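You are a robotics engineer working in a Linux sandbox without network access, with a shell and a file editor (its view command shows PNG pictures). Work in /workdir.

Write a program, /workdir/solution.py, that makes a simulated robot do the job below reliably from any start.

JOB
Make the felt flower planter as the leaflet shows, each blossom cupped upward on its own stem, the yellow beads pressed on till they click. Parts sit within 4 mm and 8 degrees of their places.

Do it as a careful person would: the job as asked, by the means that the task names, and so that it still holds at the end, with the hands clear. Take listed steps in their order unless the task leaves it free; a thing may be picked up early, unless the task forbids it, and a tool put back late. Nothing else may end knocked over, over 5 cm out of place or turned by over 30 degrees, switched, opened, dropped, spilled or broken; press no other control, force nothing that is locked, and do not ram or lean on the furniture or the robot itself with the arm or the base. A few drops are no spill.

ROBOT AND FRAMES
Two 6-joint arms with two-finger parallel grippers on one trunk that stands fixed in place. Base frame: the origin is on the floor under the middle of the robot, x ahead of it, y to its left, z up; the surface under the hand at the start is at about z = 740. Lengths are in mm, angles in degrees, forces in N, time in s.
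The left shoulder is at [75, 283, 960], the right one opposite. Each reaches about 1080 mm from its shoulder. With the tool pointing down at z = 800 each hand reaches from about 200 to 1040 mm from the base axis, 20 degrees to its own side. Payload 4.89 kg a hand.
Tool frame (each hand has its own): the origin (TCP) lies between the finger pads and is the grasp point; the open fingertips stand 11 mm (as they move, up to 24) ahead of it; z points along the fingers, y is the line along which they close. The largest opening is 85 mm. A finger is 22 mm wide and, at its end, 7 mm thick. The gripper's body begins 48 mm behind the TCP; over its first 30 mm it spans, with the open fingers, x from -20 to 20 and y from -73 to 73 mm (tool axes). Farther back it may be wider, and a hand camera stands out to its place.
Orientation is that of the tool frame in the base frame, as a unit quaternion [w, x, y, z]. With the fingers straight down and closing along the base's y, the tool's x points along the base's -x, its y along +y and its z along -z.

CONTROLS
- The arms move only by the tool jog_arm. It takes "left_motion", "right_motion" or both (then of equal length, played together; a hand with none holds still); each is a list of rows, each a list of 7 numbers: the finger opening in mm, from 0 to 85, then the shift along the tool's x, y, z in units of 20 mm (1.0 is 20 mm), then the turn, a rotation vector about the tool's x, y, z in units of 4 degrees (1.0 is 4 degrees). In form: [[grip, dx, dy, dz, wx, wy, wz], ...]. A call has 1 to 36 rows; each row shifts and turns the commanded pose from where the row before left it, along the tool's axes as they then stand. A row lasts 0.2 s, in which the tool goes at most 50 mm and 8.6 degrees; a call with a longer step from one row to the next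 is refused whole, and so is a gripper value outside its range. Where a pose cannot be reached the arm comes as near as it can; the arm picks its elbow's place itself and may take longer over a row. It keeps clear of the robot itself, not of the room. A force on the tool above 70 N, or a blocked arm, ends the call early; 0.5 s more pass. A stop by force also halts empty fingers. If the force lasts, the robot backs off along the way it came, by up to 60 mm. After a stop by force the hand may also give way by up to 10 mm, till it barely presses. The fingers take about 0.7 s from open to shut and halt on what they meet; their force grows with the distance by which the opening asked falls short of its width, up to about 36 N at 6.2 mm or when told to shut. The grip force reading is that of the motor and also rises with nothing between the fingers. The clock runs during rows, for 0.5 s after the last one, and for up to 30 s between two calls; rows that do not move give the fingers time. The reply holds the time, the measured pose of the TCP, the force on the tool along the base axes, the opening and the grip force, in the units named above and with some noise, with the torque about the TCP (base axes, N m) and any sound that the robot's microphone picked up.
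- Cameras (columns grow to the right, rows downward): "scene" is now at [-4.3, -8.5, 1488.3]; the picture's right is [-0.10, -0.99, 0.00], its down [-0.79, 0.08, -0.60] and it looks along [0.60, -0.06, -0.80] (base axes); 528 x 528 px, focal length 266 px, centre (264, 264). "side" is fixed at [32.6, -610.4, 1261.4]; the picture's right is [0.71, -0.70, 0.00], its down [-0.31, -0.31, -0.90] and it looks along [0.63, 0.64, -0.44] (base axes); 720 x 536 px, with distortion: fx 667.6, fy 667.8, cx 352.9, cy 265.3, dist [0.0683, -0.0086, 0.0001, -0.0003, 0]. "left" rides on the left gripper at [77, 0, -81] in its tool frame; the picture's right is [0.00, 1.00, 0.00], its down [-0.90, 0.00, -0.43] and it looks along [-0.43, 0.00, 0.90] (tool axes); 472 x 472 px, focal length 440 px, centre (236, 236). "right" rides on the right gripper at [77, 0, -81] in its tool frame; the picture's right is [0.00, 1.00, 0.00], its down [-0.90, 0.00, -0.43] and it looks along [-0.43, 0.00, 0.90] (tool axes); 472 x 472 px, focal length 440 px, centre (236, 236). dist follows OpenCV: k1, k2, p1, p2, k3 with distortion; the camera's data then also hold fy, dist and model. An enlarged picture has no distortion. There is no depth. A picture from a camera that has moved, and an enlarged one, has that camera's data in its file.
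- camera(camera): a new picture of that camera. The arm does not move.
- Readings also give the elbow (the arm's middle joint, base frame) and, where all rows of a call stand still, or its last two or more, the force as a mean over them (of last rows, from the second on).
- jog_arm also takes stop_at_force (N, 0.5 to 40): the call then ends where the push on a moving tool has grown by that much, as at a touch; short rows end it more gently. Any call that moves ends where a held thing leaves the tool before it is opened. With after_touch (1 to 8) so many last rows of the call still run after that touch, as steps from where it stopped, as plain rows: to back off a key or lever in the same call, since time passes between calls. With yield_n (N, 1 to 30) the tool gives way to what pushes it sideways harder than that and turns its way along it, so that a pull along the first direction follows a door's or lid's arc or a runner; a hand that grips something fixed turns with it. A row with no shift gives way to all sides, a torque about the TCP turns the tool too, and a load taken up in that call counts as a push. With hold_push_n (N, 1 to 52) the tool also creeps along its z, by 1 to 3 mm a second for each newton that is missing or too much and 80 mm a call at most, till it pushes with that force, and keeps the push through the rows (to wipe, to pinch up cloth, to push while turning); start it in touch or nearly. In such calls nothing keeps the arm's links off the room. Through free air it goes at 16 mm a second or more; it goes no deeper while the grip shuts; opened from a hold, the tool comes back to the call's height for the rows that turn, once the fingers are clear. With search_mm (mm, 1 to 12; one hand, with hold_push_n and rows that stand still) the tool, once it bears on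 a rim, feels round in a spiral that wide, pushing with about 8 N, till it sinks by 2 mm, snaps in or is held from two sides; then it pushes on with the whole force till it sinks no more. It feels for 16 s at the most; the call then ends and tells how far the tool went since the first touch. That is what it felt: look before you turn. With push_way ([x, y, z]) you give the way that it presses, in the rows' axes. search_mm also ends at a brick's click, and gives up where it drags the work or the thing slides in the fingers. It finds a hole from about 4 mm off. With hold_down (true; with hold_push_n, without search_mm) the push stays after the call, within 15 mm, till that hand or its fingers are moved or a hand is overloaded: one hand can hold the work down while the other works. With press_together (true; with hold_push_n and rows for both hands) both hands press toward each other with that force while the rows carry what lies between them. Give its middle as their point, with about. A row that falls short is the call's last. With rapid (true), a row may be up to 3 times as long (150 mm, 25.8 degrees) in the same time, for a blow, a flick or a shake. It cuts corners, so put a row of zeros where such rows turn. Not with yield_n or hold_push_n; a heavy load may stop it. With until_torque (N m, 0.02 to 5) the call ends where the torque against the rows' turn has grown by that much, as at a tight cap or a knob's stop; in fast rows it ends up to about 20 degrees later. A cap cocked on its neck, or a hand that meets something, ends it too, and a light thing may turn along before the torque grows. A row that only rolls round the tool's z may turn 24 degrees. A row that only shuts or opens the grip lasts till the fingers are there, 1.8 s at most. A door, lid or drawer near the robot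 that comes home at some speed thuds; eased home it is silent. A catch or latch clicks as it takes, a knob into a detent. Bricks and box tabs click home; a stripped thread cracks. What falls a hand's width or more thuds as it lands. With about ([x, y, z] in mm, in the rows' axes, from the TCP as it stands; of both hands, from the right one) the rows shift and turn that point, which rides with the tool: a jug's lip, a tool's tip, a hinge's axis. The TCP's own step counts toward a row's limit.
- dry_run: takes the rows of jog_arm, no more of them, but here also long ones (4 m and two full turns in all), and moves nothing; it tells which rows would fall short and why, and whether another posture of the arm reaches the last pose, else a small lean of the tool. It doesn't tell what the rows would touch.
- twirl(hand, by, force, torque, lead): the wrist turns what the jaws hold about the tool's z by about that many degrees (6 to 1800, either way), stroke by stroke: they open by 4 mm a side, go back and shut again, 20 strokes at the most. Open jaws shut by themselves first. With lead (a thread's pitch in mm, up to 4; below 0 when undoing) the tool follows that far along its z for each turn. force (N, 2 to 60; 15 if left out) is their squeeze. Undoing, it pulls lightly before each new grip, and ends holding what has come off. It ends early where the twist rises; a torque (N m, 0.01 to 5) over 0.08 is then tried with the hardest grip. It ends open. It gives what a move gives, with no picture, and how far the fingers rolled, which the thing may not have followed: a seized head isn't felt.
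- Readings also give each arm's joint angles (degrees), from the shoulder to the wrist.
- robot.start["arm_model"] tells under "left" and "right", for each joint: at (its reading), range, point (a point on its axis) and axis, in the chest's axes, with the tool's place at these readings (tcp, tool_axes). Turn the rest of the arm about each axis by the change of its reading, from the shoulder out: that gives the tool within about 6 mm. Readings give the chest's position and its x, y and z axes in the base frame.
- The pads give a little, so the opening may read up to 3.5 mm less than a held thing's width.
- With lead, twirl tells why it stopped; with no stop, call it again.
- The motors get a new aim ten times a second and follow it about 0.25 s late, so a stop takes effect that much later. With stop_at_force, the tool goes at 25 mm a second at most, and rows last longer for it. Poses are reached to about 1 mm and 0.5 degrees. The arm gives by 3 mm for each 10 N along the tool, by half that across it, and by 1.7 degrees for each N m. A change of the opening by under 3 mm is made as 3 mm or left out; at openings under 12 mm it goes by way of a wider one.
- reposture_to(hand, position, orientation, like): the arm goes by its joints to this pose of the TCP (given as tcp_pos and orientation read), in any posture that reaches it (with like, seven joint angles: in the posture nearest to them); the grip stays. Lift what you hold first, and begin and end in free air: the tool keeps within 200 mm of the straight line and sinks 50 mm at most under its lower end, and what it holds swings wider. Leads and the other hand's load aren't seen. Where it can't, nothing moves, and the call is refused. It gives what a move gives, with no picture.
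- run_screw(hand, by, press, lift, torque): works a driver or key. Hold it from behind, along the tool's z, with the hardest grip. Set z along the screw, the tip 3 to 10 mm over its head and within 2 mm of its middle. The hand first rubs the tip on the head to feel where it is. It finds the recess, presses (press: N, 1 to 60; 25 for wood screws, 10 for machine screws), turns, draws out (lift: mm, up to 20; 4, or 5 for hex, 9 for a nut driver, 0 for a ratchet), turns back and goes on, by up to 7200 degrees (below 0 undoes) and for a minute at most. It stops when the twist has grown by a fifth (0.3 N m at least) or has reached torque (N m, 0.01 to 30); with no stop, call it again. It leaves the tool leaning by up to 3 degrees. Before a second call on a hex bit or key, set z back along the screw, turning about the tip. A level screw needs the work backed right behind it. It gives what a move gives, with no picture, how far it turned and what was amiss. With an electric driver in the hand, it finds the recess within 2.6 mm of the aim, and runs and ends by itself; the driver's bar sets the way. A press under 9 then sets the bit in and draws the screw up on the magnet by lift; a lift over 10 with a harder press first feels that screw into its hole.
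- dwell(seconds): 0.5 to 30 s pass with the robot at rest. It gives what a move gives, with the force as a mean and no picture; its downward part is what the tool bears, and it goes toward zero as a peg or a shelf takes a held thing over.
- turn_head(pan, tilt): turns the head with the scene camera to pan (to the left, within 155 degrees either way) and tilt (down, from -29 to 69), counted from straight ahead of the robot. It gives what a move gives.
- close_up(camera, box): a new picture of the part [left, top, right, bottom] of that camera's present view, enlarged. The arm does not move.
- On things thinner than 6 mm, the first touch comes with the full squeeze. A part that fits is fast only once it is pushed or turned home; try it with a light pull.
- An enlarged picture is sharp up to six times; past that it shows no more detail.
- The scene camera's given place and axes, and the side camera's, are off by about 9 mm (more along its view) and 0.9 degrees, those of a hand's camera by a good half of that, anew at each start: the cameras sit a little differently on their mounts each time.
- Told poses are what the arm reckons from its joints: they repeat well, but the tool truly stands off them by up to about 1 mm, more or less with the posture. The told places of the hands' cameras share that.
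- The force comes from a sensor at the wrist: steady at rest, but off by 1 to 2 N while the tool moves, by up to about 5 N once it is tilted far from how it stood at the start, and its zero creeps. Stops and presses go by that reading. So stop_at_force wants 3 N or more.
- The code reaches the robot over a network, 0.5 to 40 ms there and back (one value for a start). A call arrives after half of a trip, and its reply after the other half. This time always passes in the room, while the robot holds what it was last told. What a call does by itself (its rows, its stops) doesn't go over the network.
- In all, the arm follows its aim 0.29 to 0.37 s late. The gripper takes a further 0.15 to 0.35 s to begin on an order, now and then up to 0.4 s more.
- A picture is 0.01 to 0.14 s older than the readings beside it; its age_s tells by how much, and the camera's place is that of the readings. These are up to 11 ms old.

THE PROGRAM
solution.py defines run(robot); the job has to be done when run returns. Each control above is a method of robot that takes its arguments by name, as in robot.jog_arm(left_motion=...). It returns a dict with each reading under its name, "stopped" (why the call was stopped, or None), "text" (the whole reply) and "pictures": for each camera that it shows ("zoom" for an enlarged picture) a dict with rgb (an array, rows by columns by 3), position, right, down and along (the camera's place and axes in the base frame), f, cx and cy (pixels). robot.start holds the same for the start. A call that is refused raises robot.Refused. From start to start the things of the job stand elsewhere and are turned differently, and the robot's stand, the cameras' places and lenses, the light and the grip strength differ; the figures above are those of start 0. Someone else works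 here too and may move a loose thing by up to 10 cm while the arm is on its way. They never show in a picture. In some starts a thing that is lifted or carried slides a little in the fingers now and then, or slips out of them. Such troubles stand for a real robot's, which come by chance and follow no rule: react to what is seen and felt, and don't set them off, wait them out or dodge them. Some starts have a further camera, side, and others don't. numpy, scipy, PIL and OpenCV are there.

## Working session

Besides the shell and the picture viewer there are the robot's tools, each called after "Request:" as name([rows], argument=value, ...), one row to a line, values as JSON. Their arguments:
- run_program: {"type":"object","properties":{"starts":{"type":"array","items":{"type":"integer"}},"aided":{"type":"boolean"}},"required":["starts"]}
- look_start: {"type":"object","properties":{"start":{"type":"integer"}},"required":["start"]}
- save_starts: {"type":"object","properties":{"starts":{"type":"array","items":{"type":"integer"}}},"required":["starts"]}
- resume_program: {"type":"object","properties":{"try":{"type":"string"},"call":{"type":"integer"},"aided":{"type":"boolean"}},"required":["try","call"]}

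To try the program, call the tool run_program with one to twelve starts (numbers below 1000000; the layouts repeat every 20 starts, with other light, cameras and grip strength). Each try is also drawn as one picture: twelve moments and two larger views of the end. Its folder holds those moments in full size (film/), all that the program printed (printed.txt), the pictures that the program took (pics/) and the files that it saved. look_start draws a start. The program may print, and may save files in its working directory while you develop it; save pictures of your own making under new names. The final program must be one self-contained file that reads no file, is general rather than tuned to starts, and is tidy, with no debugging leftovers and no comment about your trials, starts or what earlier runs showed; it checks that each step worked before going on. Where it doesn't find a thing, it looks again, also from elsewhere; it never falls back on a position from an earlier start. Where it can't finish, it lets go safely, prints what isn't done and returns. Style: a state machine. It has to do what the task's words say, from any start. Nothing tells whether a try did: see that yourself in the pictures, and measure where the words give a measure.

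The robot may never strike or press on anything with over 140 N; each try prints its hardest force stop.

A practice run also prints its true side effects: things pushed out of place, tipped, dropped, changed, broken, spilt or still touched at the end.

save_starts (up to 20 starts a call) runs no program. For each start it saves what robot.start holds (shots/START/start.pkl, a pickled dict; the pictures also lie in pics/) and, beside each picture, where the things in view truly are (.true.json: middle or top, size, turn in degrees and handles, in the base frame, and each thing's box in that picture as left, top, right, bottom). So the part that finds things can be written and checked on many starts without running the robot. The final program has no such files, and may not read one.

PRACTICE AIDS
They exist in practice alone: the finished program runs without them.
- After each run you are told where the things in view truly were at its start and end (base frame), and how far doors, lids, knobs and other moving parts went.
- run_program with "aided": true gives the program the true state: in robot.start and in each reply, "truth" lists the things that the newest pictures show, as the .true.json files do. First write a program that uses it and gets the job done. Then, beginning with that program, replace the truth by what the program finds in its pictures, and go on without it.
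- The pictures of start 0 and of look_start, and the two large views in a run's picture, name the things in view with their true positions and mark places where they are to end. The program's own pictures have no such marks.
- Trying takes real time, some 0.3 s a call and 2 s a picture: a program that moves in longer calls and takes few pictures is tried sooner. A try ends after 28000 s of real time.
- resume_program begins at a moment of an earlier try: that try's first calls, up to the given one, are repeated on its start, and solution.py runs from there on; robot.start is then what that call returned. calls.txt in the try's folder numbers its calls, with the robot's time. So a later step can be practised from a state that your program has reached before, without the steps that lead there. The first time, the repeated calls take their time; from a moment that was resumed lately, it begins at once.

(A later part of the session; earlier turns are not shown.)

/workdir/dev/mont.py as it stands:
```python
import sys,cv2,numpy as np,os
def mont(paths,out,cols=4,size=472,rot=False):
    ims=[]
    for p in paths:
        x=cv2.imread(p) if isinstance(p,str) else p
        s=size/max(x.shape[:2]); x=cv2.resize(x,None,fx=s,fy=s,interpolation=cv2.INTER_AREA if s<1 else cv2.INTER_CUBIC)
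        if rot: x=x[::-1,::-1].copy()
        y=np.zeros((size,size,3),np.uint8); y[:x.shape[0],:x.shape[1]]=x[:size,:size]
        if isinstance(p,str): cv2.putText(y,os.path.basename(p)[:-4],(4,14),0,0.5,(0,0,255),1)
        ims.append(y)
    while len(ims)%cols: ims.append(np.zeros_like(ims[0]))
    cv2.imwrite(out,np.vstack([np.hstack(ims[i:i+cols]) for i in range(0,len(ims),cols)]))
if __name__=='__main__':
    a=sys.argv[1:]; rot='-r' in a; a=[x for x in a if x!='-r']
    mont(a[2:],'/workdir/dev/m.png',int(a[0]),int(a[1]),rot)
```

```bash
cd /workdir; r=runs/019_start24; q=runs/019_start38; python3 dev/mont.py 4 400 $r/051_aim.jpg $r/052_aim.jpg $r/055_aim.jpg $r/058_aim.jpg $q/066_aim.jpg $q/069_aim.jpg $q/074_aim.jpg runs/019_start37/050_aim.jpg; for r in runs/016_start2[236] runs/019_start2[159]; do grep -A2 "AIM .* stem" $r/log.txt | grep fit | cut -c1-110; done
```

```text
  278.7    fit 077_aim share 0.76 n 226 d [-0.35 -0.05  0.01] rot [-0.25  0.69  0.  ] at [624.82 165.68 849.25
  299.8    fit 082_aim share 0.80 n 227 d [-0.06 -0.02 -0.  ] rot [0.01 0.66 0.  ] at [626.61  24.3  850.06]
  322.7    fit 087_aim share 0.99 n 160 d [ 0.53  0.28 -0.  ] rot [ 0.29  0.02 -0.  ] at [625.71  93.99 867.16
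  343.6    fit 092_aim share 1.00 n 159 d [ 0.42 -0.02 -0.  ] rot [-0.23  0.03 -0.  ] at [625.19 -45.15 867.16
  221.1    fit 131_aim share 0.92 n 200 d [-0.31  0.02  0.01] rot [-0.08  0.55  0.  ] at [680.18  13.08 849.05
  242.9    fit 136_aim share 0.90 n 200 d [-0.31  0.42  0.01] rot [0.36 0.61 0.  ] at [ 680.64 -126.62  848.24
  266.9    fit 141_aim share 0.81 n 154 d [-0.02  0.11 -0.  ] rot [ 0.05  0.21 -0.  ] at [680.83 -58.28 865.06
  293.5    fit 146_aim share 0.98 n 112 d [ 0.41 -0.03 -0.  ] rot [-0.07 -0.01  0.  ] at [ 678.   -196.6   865
  219.8    fit 051_aim share 0.76 n 223 d [-0.53  0.27  0.01] rot [ 0.16  0.65 -0.  ] at [578.54  98.95 848.12
  240.9    fit 056_aim share 0.79 n 223 d [-0.59  0.3  -0.01] rot [ 0.24  0.51 -0.  ] at [579.88 -41.46 848.44
  268.4    fit 061_aim share 0.76 n 159 d [-0.84  0.51  0.  ] rot [-0.01  0.59 -0.  ] at [580.76  28.65 866.23
  291.3    fit 066_aim share 0.97 n 155 d [ 0.58 -0.11 -0.  ] rot [-0.02 -0.3  -0.  ] at [ 578.82 -111.71  867
  250.5    fit 061_aim share 0.69 n 217 d [-0.36  0.08  0.  ] rot [0.15 0.49 0.  ] at [630.82  -2.59 859.15]
  273.3    fit 066_aim share 0.70 n 218 d [-0.24  0.13  0.  ] rot [ 0.11  0.63 -0.  ] at [ 630.98 -142.88  860
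  299.2    fit 071_aim share 0.74 n 152 d [-0.08 -0.17  0.  ] rot [0.03 0.25 0.  ] at [630.06 -72.17 876.96]
  325.4    fit 076_aim share 0.64 n 154 d [-0.36 -0.25  0.  ] rot [0.22 0.4  0.  ] at [ 619.5  -215.7   876.86
  222.1    fit 058_aim share 0.84 n 201 d [-0.98  0.68  0.01] rot [0.7  0.71 0.  ] at [583.4  -53.89 861.09]
  243.4    fit 063_aim share 0.89 n 194 d [-0.8   0.73  0.01] rot [ 0.74  0.92 -0.  ] at [ 582.92 -193.    861
  268.1    fit 068_aim share 0.86 n 154 d [-0.04  0.22 -0.  ] rot [ 0.39  0.18 -0.  ] at [ 582.77 -124.01  878
  293.2    fit 073_aim share 0.72 n 154 d [ 0.35  0.1  -0.  ] rot [ 0.19  0.17 -0.  ] at [ 584.21 -251.86  877
  256.0    fit 068_aim share 0.80 n 191 d [-0.51  0.23  0.01] rot [ 0.06  0.74 -0.  ] at [681.33  96.1  861.3 
  276.7    fit 073_aim share 0.83 n 190 d [-0.51  0.32  0.01] rot [-0.02  0.71  0.  ] at [681.75 -43.76 860.4 
  301.4    fit 078_aim share 0.69 n 152 d [-0.06 -0.25  0.  ] rot [-0.18  0.18  0.  ] at [681.11  26.02 878.8 
  323.6    fit 083_aim share 0.97 n 157 d [-0.18  0.66 -0.  ] rot [0.35 0.39 0.  ] at [ 681.78 -113.71  877.81
```

View /workdir/dev/m.png

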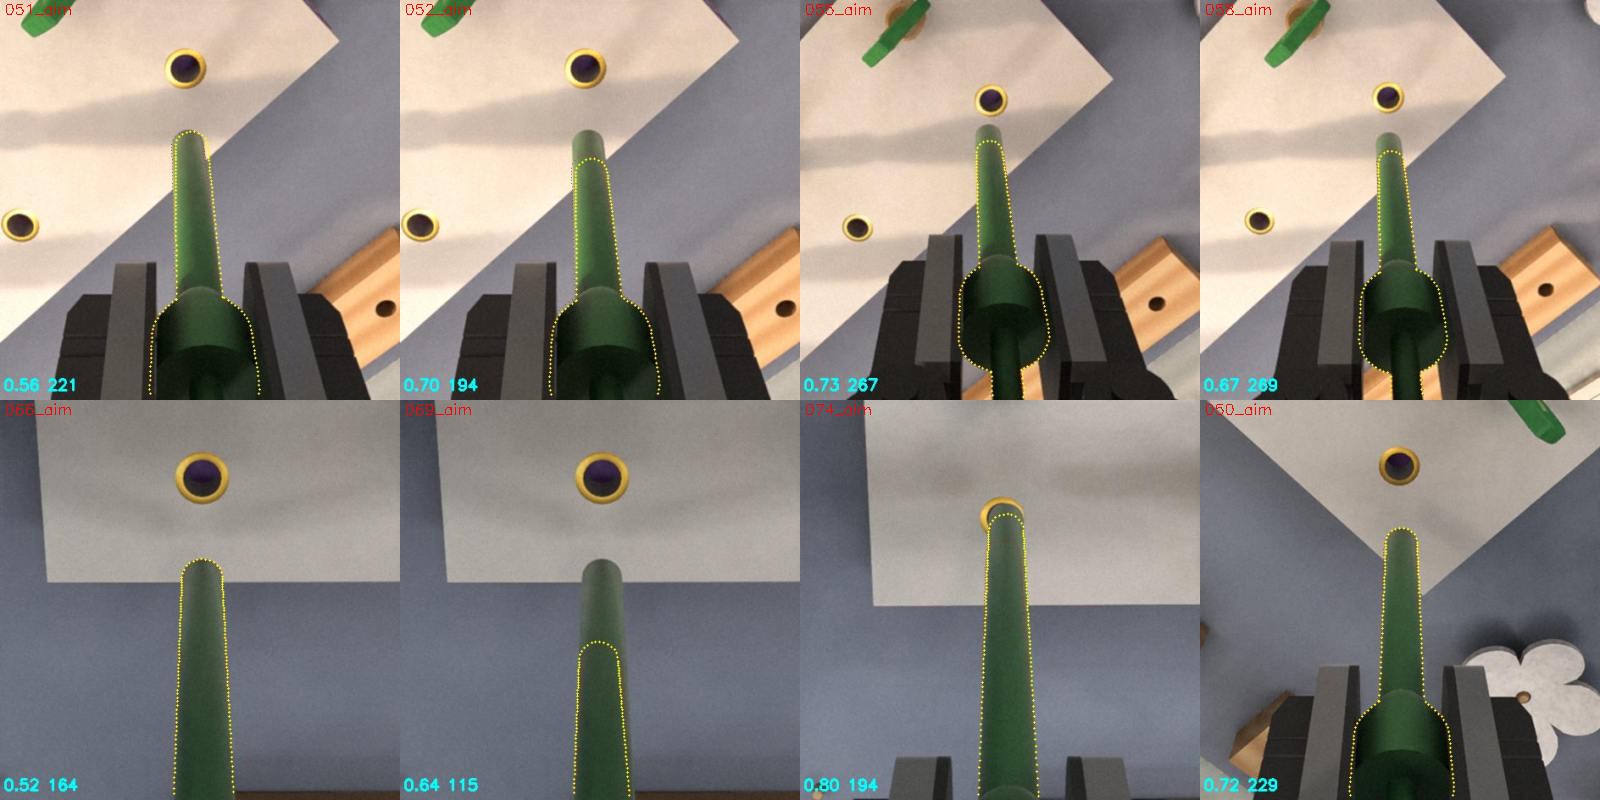

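```bash
cd /workdir; wc -l src/*; cat src/a_geometry.py src/b_kit.py
```

```text
  109 src/a_geometry.py
  193 src/b_kit.py
  265 src/c_vision.py
  260 src/d_finding.py
  213 src/e_arm.py
  285 src/f_planning.py
  581 src/g_job.py
 1906 total
"""Builds the felt flower planter: leaves, stems, large and small blossoms, then the beads.

Lengths are in mm and angles in degrees. A pose is a 4 x 4 matrix. Every part has its own frame,
with z along its axis and the origin at its foot.
"""
import itertools
from collections import Counter
from dataclasses import dataclass, replace
from enum import Enum, auto
from functools import lru_cache
from typing import Iterable

import cv2
import numpy as np
from scipy.optimize import least_squares, linear_sum_assignment
from scipy.spatial import cKDTree
from scipy.spatial.transform import Rotation

# ---------------------------------------------------------------------------------------------
# Poses
# ---------------------------------------------------------------------------------------------

X, Y, Z = np.eye(3)
RANDOM = np.random.default_rng(0)


def pose(at=(0, 0, 0), axes=np.eye(3)):
    frame = np.eye(4)
    frame[:3, :3], frame[:3, 3] = axes, at
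    return frame


def shift(x=0.0, y=0.0, z=0.0):
    return pose((x, y, z))


def turn(rotation_vector):
    return pose(axes=cv2.Rodrigues(np.radians(np.asarray(rotation_vector, float)))[0])


def rotation_vector(frame):
    return Rotation.from_matrix(frame[:3, :3]).as_rotvec(degrees=True)


def inverse(frame):
    return pose(-frame[:3, :3].T @ frame[:3, 3], frame[:3, :3].T)


def carry(frame, points):
    return np.asarray(points, float) @ frame[:3, :3].T + frame[:3, 3]


def place(frame):
    return frame[:3, 3].copy()


def length(vector):
    return float(np.linalg.norm(vector))


def unit(vector):
    return vector / max(length(vector), 1e-9)


def angle_between(a, b):
    return float(np.degrees(np.arctan2(length(np.cross(a, b)), a @ b)))


def swing(a, b):
    """The shortest turn that takes direction a to direction b."""
    axis = np.cross(a, b)
    return turn(unit(axis if length(axis) > 1e-9 else X) * angle_between(a, b))


def lean(frame):
    return angle_between(frame[:3, 2], Z)


def heading(frame):
    """The turn about z that is left once the frame is stood upright."""
    return bearing((swing(frame[:3, 2], Z) @ frame)[:3, 0])


def wrap(angle, period=360.0):
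    return (angle + period / 2) % period - period / 2


def leaning(at, yaw, slope):
    """A frame whose z leans by slope toward its own -x, as seen from above."""
    return pose(at) @ turn(Z * yaw) @ turn(Y * -slope)


def bearing(vector):
    return float(np.degrees(np.arctan2(vector[1], vector[0])))


def ring(radius, z=0.0, count=32):
    angles = np.linspace(0, 2 * np.pi, count, endpoint=False)
    return np.c_[radius * np.cos(angles), radius * np.sin(angles), np.full(count, float(z))]


def lathe(*profile):
    return np.vstack([ring(radius, z) for z, radius in profile])


def corners(low, high):
    return np.array(list(itertools.product(*zip(low, high))), float)


# ---------------------------------------------------------------------------------------------
# The kit. Its frame lies in the middle of the planter's top, with x away from the bow.
# ---------------------------------------------------------------------------------------------

# The leaflet's flowers from left to right: stem, large blossom, small blossom.
FLOWERS = (('short', 'purple', 'white'), ('long', 'pink', 'purple'),
           ('short', 'blue', 'pink'), ('long', 'white', 'blue'))
KINDS = ('leaf', 'stem', 'large', 'small', 'bead')
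BLOSSOM_COLOURS = ('pink', 'purple', 'blue', 'white')

COLUMNS = (105.0, 35.0, -35.0, -105.0)
LEAF_ROW, STEM_ROW = -22.0, 18.0
HOLES = np.array([(x, y, 0.0) for x in (LEAF_ROW, STEM_ROW) for y in COLUMNS])
EYELET_RADII = (5.0,) * 4 + (6.0,) * 4
TABLE_TOP, BOARD_TOP, RACK_TOP, STAND_TOP = -43.0, -34.0, -18.0, -24.8

# Boxes (low corner, high corner), the highest first: planter, two racks, board, table.
FIXTURES = np.array([((-42.5, -140, -60), (42.5, 140, 0)),
                     ((120, -110, -60), (150, 110, RACK_TOP)),
                     ((120, 149, -60), (150, 327, RACK_TOP)),
                     ((-90, -340, -60), (170, 340, BOARD_TOP)),
                     ((-900, -1500, -200), (900, 1500, TABLE_TOP))], float)
LABEL = (-88, 186, BOARD_TOP), (-68, 335, BOARD_TOP)
# The leaflet leans back behind the board; its foot is given from the nearest to the farthest it may stand.
LEAFLET_FEET, LEAFLET_SLOPE, LEAFLET_HEIGHT = (188.0, 197.0, 208.0, 225.0), 20.0, 280.0

# Where the board holds the parts' feet.
HOLDERS = {'leaf': [(135, y, -32.0) for y in (90, 30, -30, -90)],
           'stem': [(135, y, BOARD_TOP) for y in (310, 262, 214, 166)],
           'large': [(x, y, STAND_TOP) for x in (53, -35) for y in (293, 205)],
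           'small': [(x, y, STAND_TOP) for x in (35, -40) for y in (-200, -278)]}
BEAD_PEGS = [(114, y, BOARD_TOP) for y in (-165, -213, -261, -309)]

LEAF_DEPTH, STEM_DEPTH, PIN, FELT = 14.0, 20.0, 16.0, 3.0
STEM_LENGTHS = {'short': 105.0, 'long': 140.0}
# The radius at which the petals' middles lie, a petal's radius, and the cup's curvature and rise.
PETALS = {'large': (18.4, 10.65, 0.0075, 0.8), 'small': (12.3, 7.15, 0.0238, -0.3)}
BLADE = ((26, 3.8), (30, 7.3), (35, 10.3), (40, 11.9), (45, 12.4), (50, 11.6), (55, 10.0), (60, 7.4),
         (65, 4.3), (71, 0.4))
BEAD_HEIGHT, BEAD_RADIUS = 14.5, 7.5
# How far a part may slide down in the fingers before it leaves them.
SLIDES = {'leaf': 24, 'stem': 18, 'large': 4, 'small': 4, 'bead': 7}
FACE_AREAS = {'leaf': 750, 'stem': 1100, 'large': 2050, 'small': 930, 'bead': 200}


class Shape:
    """Convex pieces with their colours, and marks: rings that show as edges, with the way they face."""

    def __init__(self, pieces, colours, marks=()):
        self.pieces, self.colours, self.marks = pieces, colours, list(marks)
        heights = np.vstack(pieces)[:, 2]
        self.middle = Z * (heights.min() + heights.max()) / 2
        self.top, self.size = heights.max(), np.ptp(np.vstack(pieces), axis=0).max()
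        self.points = np.vstack([piece[::2] for piece in pieces] + [np.outer(np.arange(0, self.top, 5), Z)])


def leaf_shape(sunk=False):
    blade = np.array([(x, side * half, z) for x in (-2, 2) for side in (-1, 1) for z, half in BLADE], float)
    collar = lathe((LEAF_DEPTH, 6), (25.2, 6), (26, 5.2))
    peg = lathe((0, 2), (1.5, 3), (LEAF_DEPTH, 3))
    return Shape([blade] if sunk else [blade, collar, peg], ['green', 'wood', 'wood'])


def stem_shape(size, seen_from=0.0):
    top = STEM_LENGTHS[size]
    seat = top - PIN
    pin = lathe((max(seat, seen_from), 2.5), (top - 2.5, 2.5), (top, 1.5))
    if seen_from > seat:
        return Shape([pin], ['green'])
    foot = ((seen_from, 4),) if seen_from else ((0, 3), (1.5, 4))
    return Shape([lathe(*foot, (seat - 20, 4)), lathe((seat - 20, 4), (seat - 12, 8), (seat, 8)), pin], ['green'] * 3)


def blossom_shape(kind, colour):
    middle, radius, curve, rise = PETALS[kind]
    pieces = [lathe((1, 0.7 * middle), (FELT, 0.7 * middle))]
    for k in range(5):
        rim = carry(turn(Z * (72 * k - 90)), ring(radius) + X * middle)
        rim[:, 2] = rise + curve * (rim ** 2).sum(1)
        pieces.append(np.vstack([rim, rim + Z * FELT]))
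    return Shape(pieces, [colour] * 6, [(ring(3.0, FELT + 0.3), Z), (ring(3.0), -Z)])


def bead_shape():
    """Its foot is the flat end with the chamfered hole; the other end is domed."""
    body = lathe((0, 5.5), (2.7, BEAD_RADIUS), (9.5, BEAD_RADIUS), (13.5, 6), (BEAD_HEIGHT, 2))
    return Shape([body], ['yellow'], [(ring(6, 13.5), Z), (ring(5.5), -Z), (ring(3.5), -Z)])


def eyelet_shape(number):
    return Shape([ring(EYELET_RADII[number])], ['brass'])


@dataclass(eq=False)
class Part:
    """kind is one of KINDS; sort is a stem's size or a blossom's colour."""

    kind: str
    sort: str
    column: int
    frame: np.ndarray = None
    rests: str = 'loose'        # in its 'holder', 'loose', in the 'hand', or 'fitted' to the planter
    last_seen: np.ndarray = None
    clicked: bool = False
    done: bool = False

    def __post_init__(self):
        self.shape = self.seen_shape(free=True)

    def __str__(self):
        noun = 'blossom' if self.blossom else ''
        words = (self.kind, self.sort, noun) if self.blossom else (self.sort, self.kind)
        return ' '.join(filter(None, words)) + f' of flower {self.column + 1}'

    @property
    def blossom(self):
        return self.kind in PETALS

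    @property
    def colour(self):
        return self.sort if self.blossom else 'yellow' if self.kind == 'bead' else 'green'

    @property
    def period(self):
        """The turn about its axis after which the part looks the same; 0 for a round one."""
        return 72.0 if self.blossom else 180.0 if self.kind == 'leaf' else 0.0

    def seen_shape(self, free=False):
        """The shape without what is sunk in a hole."""
        sunk = not free and self.rests in ('holder', 'fitted')
        if self.kind == 'leaf':
            return leaf_shape(sunk)
        if self.kind == 'stem':
            return stem_shape(self.sort, sunk * (STEM_DEPTH if self.rests == 'fitted' else RACK_TOP - BOARD_TOP))
        return blossom_shape(self.kind, self.sort) if self.blossom else bead_shape()

    def held_shapes(self, way, ratio):
        """How it may look in fingers that close along way. A leaf is squashed to about the ratio."""
        if self.kind != 'leaf':
            return [self.shape]
        edge_on = int(abs(way[0]) > 0.8)
        pieces, colours = self.shape.pieces[edge_on:], self.shape.colours[edge_on:]
        return [Shape([piece - np.outer(piece @ way, way) * (1 - left) for piece in pieces], colours)
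                for left in np.clip(ratio, 0.63, 0.95) + np.array([0, -0.05, 0.05])]

    @property
    def goal(self):
        """Where the part's foot belongs, in the kit's frame."""
        y = COLUMNS[self.column]
        if self.kind == 'leaf':
            return shift(LEAF_ROW, y, -LEAF_DEPTH)
        if self.kind == 'stem':
            return shift(STEM_ROW, y, -STEM_DEPTH)
        return shift(STEM_ROW, y, STEM_LENGTHS[FLOWERS[self.column][0]] - STEM_DEPTH - self.travel)

    @property
    def travel(self):
        """How far the part goes from where it first meets its hole or pin till it is home."""
        return {'leaf': LEAF_DEPTH, 'stem': STEM_DEPTH, 'large': PIN, 'small': PIN - FELT,
                'bead': PIN - 2 * FELT}[self.kind]

    def bears(self, other):
        """Whether the other part belongs on top of this one."""
        return self.column == other.column and self.kind != 'leaf' and KINDS.index(self.kind) < KINDS.index(other.kind)

    def points(self):
        return carry(self.frame, self.shape.points)

    def pieces(self):
        return [carry(self.frame, piece) for piece in self.shape.pieces]

    def gap_to(self, other):
        return cKDTree(self.points()).query(other.points())[0].min()

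    def middle(self):
        return carry(self.frame, self.shape.middle)

    def posed(self, middle, yaw, slope):
        return leaning(middle, yaw, slope) @ pose(-self.shape.middle)

    def lose(self):
        self.last_seen = self.last_seen if self.frame is None else self.middle()
        self.frame, self.rests = None, 'loose'


def parts_in_order():
    """The parts in the leaflet's order; within a step the low flowers come first."""
    columns = sorted(range(4), key=lambda column: STEM_LENGTHS[FLOWERS[column][0]])
    return ([Part('leaf', '', column) for column in range(4)]
            + [Part(kind, FLOWERS[column][k], column) for k, kind in enumerate(KINDS[1:4]) for column in columns]
            + [Part('bead', '', column) for column in columns])
```

```bash
cd /workdir; cat src/c_vision.py
```

```text
# ---------------------------------------------------------------------------------------------
# Pictures
# ---------------------------------------------------------------------------------------------

# Colours as (log red/green, log blue/green) once the light's cast is taken out.
HUES = {'pink': (0.62, 0.28), 'purple': (0.72, 0.98), 'blue': (-0.68, 0.40),
        'green': (-0.75, -0.58), 'yellow': (0.22, -1.25), 'wood': (0.27, -0.36)}


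def light_cast(rgb):
    """The colour of the brighter neutral surfaces in a picture."""
    pixels = rgb.reshape(-1, 3).astype(float)
    pixels = pixels[pixels.max(1) < 250]
    bright = pixels[pixels.sum(1) >= np.percentile(pixels.sum(1), 60)]
    cast = np.median(bright / bright[:, 1:2].clip(1), axis=0)
    return cast.astype(np.float32)


def likeness(rgb, colour, cast):
    """How much each pixel looks like the colour, from 0 to 1."""
    logs = np.log(rgb / cast + 6.0)
    u, v = logs[..., 0] - logs[..., 1], logs[..., 2] - logs[..., 1]
    if colour == 'white':
        neutral = np.clip(2.0 - np.hypot(u, 1.3 * (v + 0.02)) / 0.09, 0, 1)
        return neutral * np.clip((rgb[..., 1] - 60) / 30, 0, 1)
    a, b = HUES[colour]
    along = (u * a + v * b) / (a * a + b * b)
    off = np.abs(np.degrees(np.arctan2(u * b - v * a, u * a + v * b)))
    return np.clip((along - 0.25) / 0.3, 0, 1) * np.clip((23 - off) / 8, 0, 1)


def told_frame(picture):
    return pose(picture['position'], np.c_[picture['right'], picture['down'], picture['along']])


class View:
    """A picture and the pose of its camera, whose axes are right, down and along."""

    def __init__(self, picture, frame, cast):
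        self.rgb = cv2.GaussianBlur(np.ascontiguousarray(picture['rgb'], np.float32), (0, 0), 0.8)
        self.frame, self.cast = frame, cast
        self.focal = picture['f']
        self.centre = np.array([picture['cx'], picture['cy']]) - 0.5
        self.size = np.array(self.rgb.shape[1::-1])

    def thinned(self, step):
        """The view with only every so many pixels."""
        cx, cy = self.centre / step + 0.5
        return View({'rgb': self.rgb[::step, ::step], 'f': self.focal / step, 'cx': cx, 'cy': cy}, self.frame, self.cast)

    def depth(self, points):
        return (np.asarray(points) - self.frame[:3, 3]) @ self.frame[:3, 2]

    def project(self, points):
        local = (np.asarray(points) - self.frame[:3, 3]) @ self.frame[:3, :3]
        return self.centre + self.focal * local[..., :2] / np.maximum(local[..., 2:], 5.0)

    def on_level(self, pixels, z):
        slopes = (np.asarray(pixels, float) - self.centre) / self.focal
        rays = slopes @ self.frame[:3, :2].T + self.frame[:3, 2]
        return self.frame[:3, 3] + rays * (z - self.frame[2, 3]) / np.minimum(rays[..., 2:], -1e-3)

    def shows(self, pixels, margin=0):
        return np.all((pixels >= margin) & (pixels <= self.size - 1 - margin), axis=-1)

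    def box(self, points, margin):
        """A square part of the picture that shows the points with a margin (mm) round them."""
        pixels = self.project(points).clip(0, self.size)
        low, high = pixels.min(0), pixels.max(0)
        half = (high - low).max() / 2 + margin * self.focal / max(self.depth(points).mean(), 50)
        half = int(np.clip(half, self.size.min() / 12 + 1, self.size.min() / 2))
        u, v = np.clip(np.round((low + high) / 2), half, self.size - half).astype(int).tolist()
        return [u - half, v - half, u + half, v + half]

    @staticmethod
    def sample(pixels, picture):
        return cv2.remap(picture, pixels.astype(np.float32), None, cv2.INTER_LINEAR)

    def mask(self, colour):
        return likeness(self.rgb, colour, self.cast).astype(np.float32)

    def cover(self, pieces):
        """Marks the pixels that these convex pieces cover."""
        covered = np.zeros(self.rgb.shape[:2], np.uint8)
        for piece in pieces:
            hull = cv2.convexHull(self.project(piece).clip(-3e4, 3e4).astype(np.float32))
            cv2.fillConvexPoly(covered, np.round(hull * 16).astype(np.int32), 1, shift=4)
        return covered

    def lookup(self, picture, pixels):
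        column, row = np.moveaxis(np.clip(np.round(pixels).astype(int), 0, self.size - 1), -1, 0)
        return picture[row, column]


# ---------------------------------------------------------------------------------------------
# Fitting a shape's outline to a picture
# ---------------------------------------------------------------------------------------------

def hull_points(view, piece, frame, spacing):
    """Evenly spaced points on a convex piece's silhouette, and their outward normals in the picture."""
    pixels = view.project(carry(frame, piece))
    hull = cv2.convexHull(pixels.astype(np.float32), returnPoints=False)[:, 0]
    ends = np.roll(hull, -1)
    edges = pixels[ends] - pixels[hull]
    lengths = np.linalg.norm(edges, axis=1) + 1e-9
    travelled = np.r_[0, np.cumsum(lengths)]
    stops = np.linspace(0, travelled[-1], int(np.clip(travelled[-1] / spacing, 8, 300)), endpoint=False)
    edge = np.searchsorted(travelled, stops, side='right') - 1
    share = ((stops - travelled[edge]) / lengths[edge])[:, None]
    points = piece[hull[edge]] * (1 - share) + piece[ends[edge]] * share
    return points, edges[edge, ::-1] * (1, -1) / lengths[edge, None]


def outline(view, shape, frame, spacing):
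    """Points on a shape's silhouette and marks, with their normals and colours."""
    covered = view.cover([carry(frame, piece) for piece in shape.pieces])
    to_camera = unit(carry(inverse(frame), place(view.frame)))
    marks = [(mark, 'mark') for mark, facing in shape.marks if facing @ to_camera > 0.2]
    found = []
    for piece, colour in [*zip(shape.pieces, shape.colours), *marks]:
        points, normals = hull_points(view, piece, frame, spacing)
        pixels = view.project(carry(frame, points))
        keep = view.shows(pixels, 3) & ((view.lookup(covered, pixels + 2.0 * normals) == 0) | (colour == 'mark'))
        found.append((points[keep], normals[keep], np.full(keep.sum(), colour, 'U8')))
    return [np.concatenate(column) for column in zip(*found)]


class EdgeLines:
    """Short lines across a shape's outline in one view, scored for where its edge may lie."""

    STEP = 0.5

    def __init__(self, view, shape, frame, reach, hiders):
        self.view = view
        self.scale = view.focal / view.depth(carry(frame, shape.middle))
        points, normals, colours = outline(view, shape, frame, max(2.0, 0.5 * self.scale))
        pixels = view.project(carry(frame, points))
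        hidden = cv2.dilate(view.cover(hiders), np.ones((5, 5), np.uint8))
        free = view.lookup(hidden, pixels) == 0
        self.points, self.normals, self.pixels = points[free], normals[free], pixels[free]
        count = int(np.ceil((reach * self.scale + 4) / self.STEP))
        self.offsets = np.arange(-count, count + 1) * self.STEP
        if len(self.points):
            self.score(colours[free], hidden)

    def score(self, colours, hidden):
        pixels = self.pixels[:, None] + self.normals[:, None] * self.offsets[None, :, None]
        profile = self.view.sample(pixels, self.view.rgb)
        inside = np.zeros(profile.shape[:2])
        for colour in set(colours):
            lines = profile[colours == colour]
            if colour == 'brass':
                blue = lines[..., 2]
                inside[colours == colour] = np.clip((0.9 - blue / blue.max(1, keepdims=True).clip(1)) / 0.25, 0, 1)
            elif colour != 'mark':
                inside[colours == colour] = likeness(lines, colour, self.view.cast)
        near = sum(np.roll(inside, k, 1) - np.roll(inside, -k, 1) for k in (3, 5, 7)) / 3
        floor = np.where(np.isin(colours, ('white', 'mark')), 0.4, 0.08)[:, None]
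        slope = np.linalg.norm(np.gradient(np.sqrt(profile + 10), axis=1), axis=2) / self.STEP
        self.scores = np.tanh(slope / 1.2) * np.maximum(near, floor) * (slope > 0.12)
        self.scores *= (self.view.lookup(hidden, pixels) == 0) & self.view.shows(pixels, 1)
        self.scores[:, :7] = self.scores[:, -7:] = 0
        self.slope = slope

    def travel(self, frame):
        """How far the pose moves each line's point along its line, in pixels."""
        return ((self.view.project(carry(frame, self.points)) - self.pixels) * self.normals).sum(1)

    def support(self, frame, slack):
        """The sum of the best scores within slack (mm) of the pose."""
        span = int(slack * self.scale / self.STEP) + 1
        index = np.round((self.travel(frame) - self.offsets[0]) / self.STEP).astype(int)
        index = (index[:, None] + np.arange(-span, span + 1)).clip(0, len(self.offsets) - 1)
        return np.take_along_axis(self.scores, index, 1).max(1).sum()

    def edges(self, frame, width):
        """The best edge on each line within about width (mm) of the pose, its score and its slope."""
        away = (self.offsets - self.travel(frame)[:, None]) / max(width * self.scale, 1.2)
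        before, after = np.roll(self.slope, 1, 1), np.roll(self.slope, -1, 1)
        peaks = self.scores * ((self.slope >= before) & (self.slope > after))
        best = np.argmax(peaks * np.exp(-0.5 * away ** 2), axis=1)
        at = np.arange(len(best)), best
        bend = np.minimum(before[at] - 2 * self.slope[at] + after[at], -1e-6)
        fine = np.clip(0.5 * (before[at] - after[at]) / bend, -0.5, 0.5)
        return self.offsets[best] + fine * self.STEP, peaks[at], self.slope[at]


@dataclass
class Fit:
    """share is the part of the outline that lies on an edge; contrast weighs that by how clear the edges are."""

    frame: np.ndarray
    share: float = 0.0
    contrast: float = 0.0
    count: int = 0

    @property
    def good(self):
        return self.share > 0.55 and self.count >= 18


def fit_shape(sights, shape, prior, spread, pivot=None, axes=None, reach=4.0):
    """Fits a pose to the shape's outline in (view, pieces that hide it) pairs.

    spread holds how far the pose may be from the prior: three shifts along the axes and three turns
    about them, round the shape's point pivot.
    """
    centre = carry(prior, shape.middle if pivot is None else pivot)
    axes = np.eye(3) if axes is None else axes
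    shifts, turns = axes * spread[:3], axes * spread[3:]
    about_centre = pose(-centre) @ prior

    def posed(change):
        return pose(centre + shifts @ change[:3]) @ turn(turns @ change[3:]) @ about_centre

    change = np.zeros(6)
    for stage, width in enumerate((reach / 2, reach / 4, 0.5, 0.25)):
        groups = [EdgeLines(view, shape, posed(change), 2 * width + 0.5, hiders) for view, hiders in sights]
        groups = [group for group in groups if len(group.points)]
        if sum(len(group.points) for group in groups) < 12:
            return Fit(prior)
        if stage == 0:
            change = best_slide(groups, posed, shifts, reach)
            width = min(width, 1.2)
        for narrowing in (1.0, 0.8, 0.6):
            change = refine(groups, posed, change, width * narrowing)
    hits, contrasts = [], []
    for group in groups:
        found, strength, slope = group.edges(posed(change), 0.3)
        miss = (found - group.travel(posed(change))) / max(0.3 * group.scale, 0.9)
        hits.append(np.exp(-0.5 * miss ** 2) * (strength > 0.04))
        contrasts.append(hits[-1] * np.tanh((slope / 0.45) ** 2))
    hits = np.concatenate(hits)
    return Fit(posed(change), hits.mean(), np.concatenate(contrasts).mean(), len(hits))


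def best_slide(groups, posed, shifts, reach):
    """Tries shifts across the first view and keeps the one that meets the most edges."""
    ways = np.linalg.pinv(groups[0].view.frame[:3, :2].T @ shifts)
    steps = np.linspace(-reach, reach, 17)
    slides = [np.r_[ways @ step, 0, 0, 0] for step in itertools.product(steps, steps)]
    total = sum(len(group.points) for group in groups)

    def worth(slide):
        frame = posed(slide)
        return sum(group.support(frame, reach / 16) for group in groups) / total - 0.004 * slide @ slide

    return max(slides, key=worth)


def refine(groups, posed, change, width):
    """One robust Gauss-Newton step toward the nearest edges."""
    frames = [posed(change)] + [posed(change + 0.01 * step) for step in np.eye(6)]
    normal, pull = np.eye(6), -change
    for group in groups:
        found, strength, _ = group.edges(frames[0], width)
        travels = np.array([group.travel(frame) for frame in frames])
        slopes, miss = (travels[1:] - travels[0]) / 0.01, found - travels[0]
        noise = max(0.2 * group.scale, 0.6)
        weight = np.minimum(strength / 0.4, 1) / (1 + (miss / max(width * group.scale, 0.7)) ** 2) ** 2 / noise ** 2
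        normal = normal + (slopes * weight) @ slopes.T
        pull = pull + (slopes * weight) @ miss
    return change + np.linalg.solve(normal, pull)
```

```bash
cd /workdir; cat src/d_finding.py
```

```text
# ---------------------------------------------------------------------------------------------
# Finding the kit and calibrating a hand camera on the planter's holes
# ---------------------------------------------------------------------------------------------

def match_kit(view, around, span, cell):
    """The kit's pose that best explains the green and bright colours in the head's picture."""
    xs, ys = (np.arange(-half, half, cell) for half in np.add(span, 420))
    vivid = np.maximum.reduce([view.mask(colour) for colour in ('pink', 'purple', 'blue')])
    clues = ((vivid, STAND_TOP + 7, 9, HOLDERS['large'] + HOLDERS['small']),
             (view.mask('green'), 18, 4, HOLDERS['leaf'] + HOLDERS['stem']),
             (view.mask('purple'), -17, 3, [(-42.5, y, 0) for y in (-125, -70, 70, 125)]))
    maps = []
    for mask, z, blur, spots in clues:
        grid = np.stack(np.broadcast_arrays(xs[:, None], ys[None], z), axis=-1) + around
        level = view.sample(view.project(grid), mask)
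        peaks = cv2.GaussianBlur(level, (0, 0), blur / cell) - cv2.GaussianBlur(level, (0, 0), 4 * blur / cell)
        maps.append((peaks, np.array(spots, float)))
    edge, size = int(420 / cell), (2 * np.array(span) / cell).astype(int)
    best = (-np.inf, None)
    for yaw in np.arange(-45, 45.1, cell / 4):
        total = np.zeros(size, np.float32)
        for peaks, spots in maps:
            for i, j in np.round(carry(turn(Z * yaw), spots)[:, :2] / cell).astype(int) + edge:
                total += peaks[i:i + size[0], j:j + size[1]]
        i, j = np.unravel_index(total.argmax(), size)
        best = max(best, (total[i, j], pose(around + (xs[i + edge], ys[j + edge], 0)) @ turn(Z * yaw)),
                   key=lambda pair: pair[0])
    return best[1] if best[0] > 2.0 else None


def sort_holders(view, kit, parts):
    """Gives each part the holder on which the head's picture shows its colour or length."""
    masks = {colour: view.mask(colour) for colour in BLOSSOM_COLOURS + ('green',)}

    def amount(colour, points):
        return view.lookup(masks[colour], view.project(carry(kit, points))).mean()

    def evidence(part, spot):
        if part.blossom:
            return amount(part.sort, ring(PETALS[part.kind][0] * 0.8, 5) + spot)
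        if part.sort == 'long':
            head = np.outer(np.arange(112, 125), Z) + spot
            return max(amount('green', head + Y * aside) for aside in range(-8, 9, 2))
        return 0.0

    for kind, spots in HOLDERS.items():
        group = [part for part in parts if part.kind == kind]
        costs = [[1e-7 * (spot[1] - COLUMNS[part.column]) ** 2 - evidence(part, spot) for spot in spots]
                 for part in group]
        for row, column in zip(*linear_sum_assignment(costs)):
            group[row].frame, group[row].rests = kit @ pose(spots[column]), 'holder'


def dark_spots(view, z):
    """Where round, dark spots the size of an eyelet lie on a bright level at this height."""
    blue = view.rgb[..., 2]
    ground = cv2.morphologyEx(blue, cv2.MORPH_CLOSE, np.ones((45, 45), np.uint8))
    count, labels = cv2.connectedComponents((blue < 0.7 * ground).astype(np.uint8))
    spots = []
    for label in np.flatnonzero(np.bincount(labels.ravel(), minlength=count)[1:] > 30) + 1:
        points = view.on_level(np.argwhere(labels == label)[:, ::-1], z)
        low, high = np.sqrt(np.linalg.eigvalsh(np.cov(points[:, :2].T)).clip(0))
        if 1.7 < low and high < min(4.2, 1.35 * low):
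            spots.append(points.mean(0))
    return np.array(spots).reshape(-1, 3)


def match_holes(view, kit, reach):
    """The kit's pose shifted and turned onto the holes in the picture, or None."""
    spots, holes = dark_spots(view, kit[2, 3]), carry(kit, HOLES)
    best = (2.0, None, None)
    for spot, hole in itertools.product(spots, holes):
        if length(spot - hole) < reach:
            gaps = np.linalg.norm(holes[:, None] + spot - hole - spots, axis=2)
            near = gaps.min(1) < 12
            worth = near.sum() - 0.01 * length(spot - hole)
            best = max(best, (worth, holes[near], spots[gaps.argmin(1)[near]]), key=lambda entry: entry[0])
    _, holes, spots = best
    if holes is None:
        return None
    a, b = holes - holes.mean(0), spots - spots.mean(0)
    yaw = np.degrees(np.arctan2(np.cross(a, b)[:, 2].sum(), (a * b).sum()))
    return pose(spots.mean(0)) @ turn(Z * yaw) @ pose(-holes.mean(0)) @ kit


def eyelet_pixels(view, kit, numbers):
    """Those of the holes that show well, each as its number and the pixel of its middle."""
    fits = [fit_shape([(view, [])], eyelet_shape(number), kit @ pose(HOLES[number]), (4, 4, 12, 0, 0, 0), reach=5)
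            for number in numbers]
    return [(number, view.project(place(fit.frame))) for number, fit in zip(numbers, fits) if fit.good]


def solve_mount(shots, mount, kit):
    """The camera's pose on the tool and the kit's pose from (tool pose, view, eyelets) shots."""
    def unpack(x):
        return mount @ pose(x[:3]) @ turn(x[3:6]), pose(x[6:9]) @ kit @ turn(Z * x[9])

    def misses(x):
        camera, planter = unpack(x)
        errors = [x[:6] / (60, 60, 60, 6, 6, 6)]
        for tool, view, eyelets in shots:
            for number, pixel in eyelets:
                local = carry(inverse(tool @ camera) @ planter, HOLES[number])
                errors.append(local[:2] - (pixel - view.centre) / view.focal * local[2])
        return np.concatenate(errors)

    result = least_squares(misses, least_squares(misses, np.zeros(10)).x, loss='soft_l1', f_scale=0.25)
    return (*unpack(result.x), float(np.sqrt(np.mean(result.fun[6:] ** 2))))


# ---------------------------------------------------------------------------------------------
# Finding loose parts
# ---------------------------------------------------------------------------------------------

# The slopes that a bead comes to rest at, the step of the turns tried and how far the slope may be off.
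BEAD_ATTITUDES = ((0, 360, 0), (90, 20, 0), (145, 30, 8), (172, 120, 8), (118, 30, 8), (55, 30, 12), (25, 60, 12))


def on_support(view, kit, pixel):
    """The spot on the table or a fixture that the pixel shows."""
    for low, high in FIXTURES:
        point = view.on_level(pixel, kit[2, 3] + high[2])
        local = carry(inverse(kit), point)[:2]
        if np.all((local > low[:2]) & (local < high[:2])):
            break
    return point


def heights(kit, points):
    """How high each point is over the table or the fixture beneath it."""
    local = carry(inverse(kit), points)
    over = (local[:, None, :2] > FIXTURES[:, 0, :2] + 1) & (local[:, None, :2] < FIXTURES[:, 1, :2] - 1)
    return local[:, 2] - FIXTURES[over.all(2).argmax(1), 1, 2]


def in_hole(kit, frame):
    """Whether a part stands with its foot sunk in the planter or a rack."""
    return lean(frame) < 12 and -24 < heights(kit, [place(frame)])[0] < -9


def settled(kit, part, frame):
    """The frame moved up or down till the part rests on what is under it, if it nearly does."""
    gap = heights(kit, carry(frame, part.shape.points)).min()
    return shift(z=-gap) @ frame if abs(gap) < 3.5 else frame


def disc(size):
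    return cv2.getStructuringElement(cv2.MORPH_ELLIPSE, (int(size) | 1,) * 2)


def among_curves(view, scale, ignored):
    """Marks what lies among curved edges, which is all that shows of white felt on the planter or the table."""
    down, right = np.gradient(cv2.GaussianBlur(np.sqrt(view.rgb.mean(2) + 10), (0, 0), max(0.35 * scale, 0.6)))
    slope, doubled = np.hypot(down, right) * scale, 2 * np.arctan2(down, right)
    edges = (slope - cv2.blur(slope, (int(6 * scale) + 1,) * 2) > max(0.025, 2.5 * np.median(slope))) & ~ignored
    total, cos, sin = (cv2.GaussianBlur(np.float32(edges * factor), (0, 0), 6 * scale)
                       for factor in (1, np.cos(doubled), np.sin(doubled)))
    curved = np.uint8(edges & (np.hypot(cos, sin) < 0.8 * total))
    return cv2.morphologyEx(curved, cv2.MORPH_CLOSE, disc(24 * scale)) > 0


class Sighting:
    """A patch in a view, with the ray through its middle and the spot where that ray ends."""

    def __init__(self, view, kit, patch):
        self.view, self.patch = view, patch
        self.spot = on_support(view, kit, np.argwhere(patch).mean(0)[::-1])
        self.ray = unit(self.spot - place(view.frame))
        self.area = patch.sum() * (view.depth(self.spot) / view.focal) ** 2
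        self.hiders = []

    def over_spot(self, heights):
        return self.spot + np.outer(heights, self.ray / self.ray[2])

    def misses(self, point):
        return length(np.cross(point - self.spot, self.ray))


def sightings_in(view, kit, part, others, hand):
    """The patches of the part's colour and size that neither the other parts nor the hand account for."""
    scale = view.focal / view.depth(view.on_level(view.centre, kit[2, 3]))
    white = part.colour == 'white'
    known = hand + [piece for other in others if white or other.colour == part.colour for piece in other.pieces()]
    if white or part.kind == 'bead':
        known += [carry(kit, points) for points in [corners(*LABEL)] + [ring(6) + hole for hole in HOLES]]
    ignored = cv2.dilate(view.cover(known), disc(4 * scale)) > 0
    mask = (view.mask(part.colour) > 0.4) & ~ignored & (among_curves(view, scale, ignored) if white else True)
    mask = cv2.morphologyEx(np.uint8(mask), cv2.MORPH_OPEN, disc((9 if white else 5 if part.blossom else 2) * scale))
    count, labels = cv2.connectedComponents(cv2.dilate(mask, disc(14 * scale)) if part.colour == 'green' else mask)
    found = [Sighting(view, kit, (labels == label) & (mask > 0)) for label in range(1, count)]
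    return [each for each in found
            if 0.15 < each.area / FACE_AREAS[part.kind] < 5 and carry(inverse(kit), each.spot)[0] < 245]


def crossing(*sightings):
    """The point nearest to the sightings' rays."""
    planes = [np.eye(3) - np.outer(each.ray, each.ray) + 1e-5 * np.eye(3) for each in sightings]
    return np.linalg.solve(sum(planes), sum(plane @ each.spot for plane, each in zip(planes, sightings)))


def match_patches(sightings, part):
    """The poses in which the part covers its patches best, found by random steps that get shorter."""
    pieces = [piece for piece, colour in zip(part.shape.pieces, part.shape.colours) if colour == part.colour]
    pivot = part.shape.middle if part.kind != 'leaf' else pieces[0].mean(0)
    coarse = [(each.view.thinned(4), each.patch[::4, ::4], each.hiders) for each in sightings]
    coarse = [(view, patch, ~patch & (view.cover(hiders) == 0)) for view, patch, hiders in coarse]

    def overlap(frame):
        placed = [carry(frame, piece - pivot) for piece in pieces]
        covers = ((view.cover(placed) > 0, patch, ground) for view, patch, ground in coarse)
        return sum((cover & patch).sum() / (patch.sum() + (cover & ground).sum() + 1) for cover, patch, ground in covers)

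    def climb(frame):
        best = overlap(frame)
        for size in np.geomspace(4, 0.6, 160):
            trial = pose(RANDOM.normal(0, size, 3)) @ frame @ turn(RANDOM.normal(0, size * 150 / part.shape.size, 3))
            best, frame = max((best, frame), (overlap(trial), trial), key=lambda pair: pair[0])
        return frame

    starts = [pose(crossing(*sightings), axes) for axes in Rotation.from_quat(RANDOM.normal(size=(900, 4))).as_matrix()]
    found = sorted(map(climb, sorted(starts, key=overlap)[-7:]), key=overlap)[-3:]
    return [frame @ turn(X * flip) @ pose(-pivot) for frame in found for flip in (0, 180)]


def fit_loose(sightings, part):
    """Fits a leaf, a stem or a blossom that may lie any way round."""
    sights, spread = [(each.view, each.hiders) for each in sightings], (3, 3, 3, 8, 8, 8)
    priors = match_patches(sightings, part)
    if part.colour == 'white':
        priors += [part.posed(crossing(*sightings), yaw, slope) for slope in (0, 180) for yaw in range(0, 72, 18)]
    best = max((fit_shape(sights, part.shape, prior, spread, reach=5) for prior in priors), key=lambda fit: fit.share)
    return fit_shape(sights, part.shape, best.frame, spread, reach=2)


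def fit_bead(sighting, kit, bead, middle):
    """Fits a bead that stands upright, lies on its side or rests on its dome."""
    sights, best = [(sighting.view, sighting.hiders)], Fit(None)
    for slope, step, tilt in BEAD_ATTITUDES:
        gap = heights(kit, [middle])[0] + carry(bead.posed((0, 0, 0), 0, slope), bead.shape.points)[:, 2].min()
        at = middle - gap * sighting.ray / sighting.ray[2] if abs(gap) < 6.5 else middle
        fits = [fit_shape(sights, bead.shape, bead.posed(at, yaw, slope), (3, 3, 0.1, tilt, tilt, 10), reach=3)
                for yaw in range(0, 360, step)]
        fits = [fit for fit in fits if not slope or lean(fit.frame) > 14]
        best = max([best] + fits, key=lambda fit: fit.contrast)
        if best.contrast > 0.75:
            break
    return best


def hole_down(view, frame):
    """The bead's frame with its foot at the end with the dark hole, or None if neither end shows well."""
    facing = unit(place(view.frame) - carry(frame, Z * BEAD_HEIGHT / 2)) @ frame[:3, 2]
    if abs(facing) < 0.45:
        return None
    end = BEAD_HEIGHT * (facing > 0)
    middle, rim = (np.median(view.lookup(view.rgb[..., 1], view.project(carry(frame, ring(radius, end)))))
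                   for radius in (1.5, 4.5))
    return frame @ shift(z=BEAD_HEIGHT) @ turn(Y * 180) if (middle < 0.8 * rim) == (facing > 0) else frame
```

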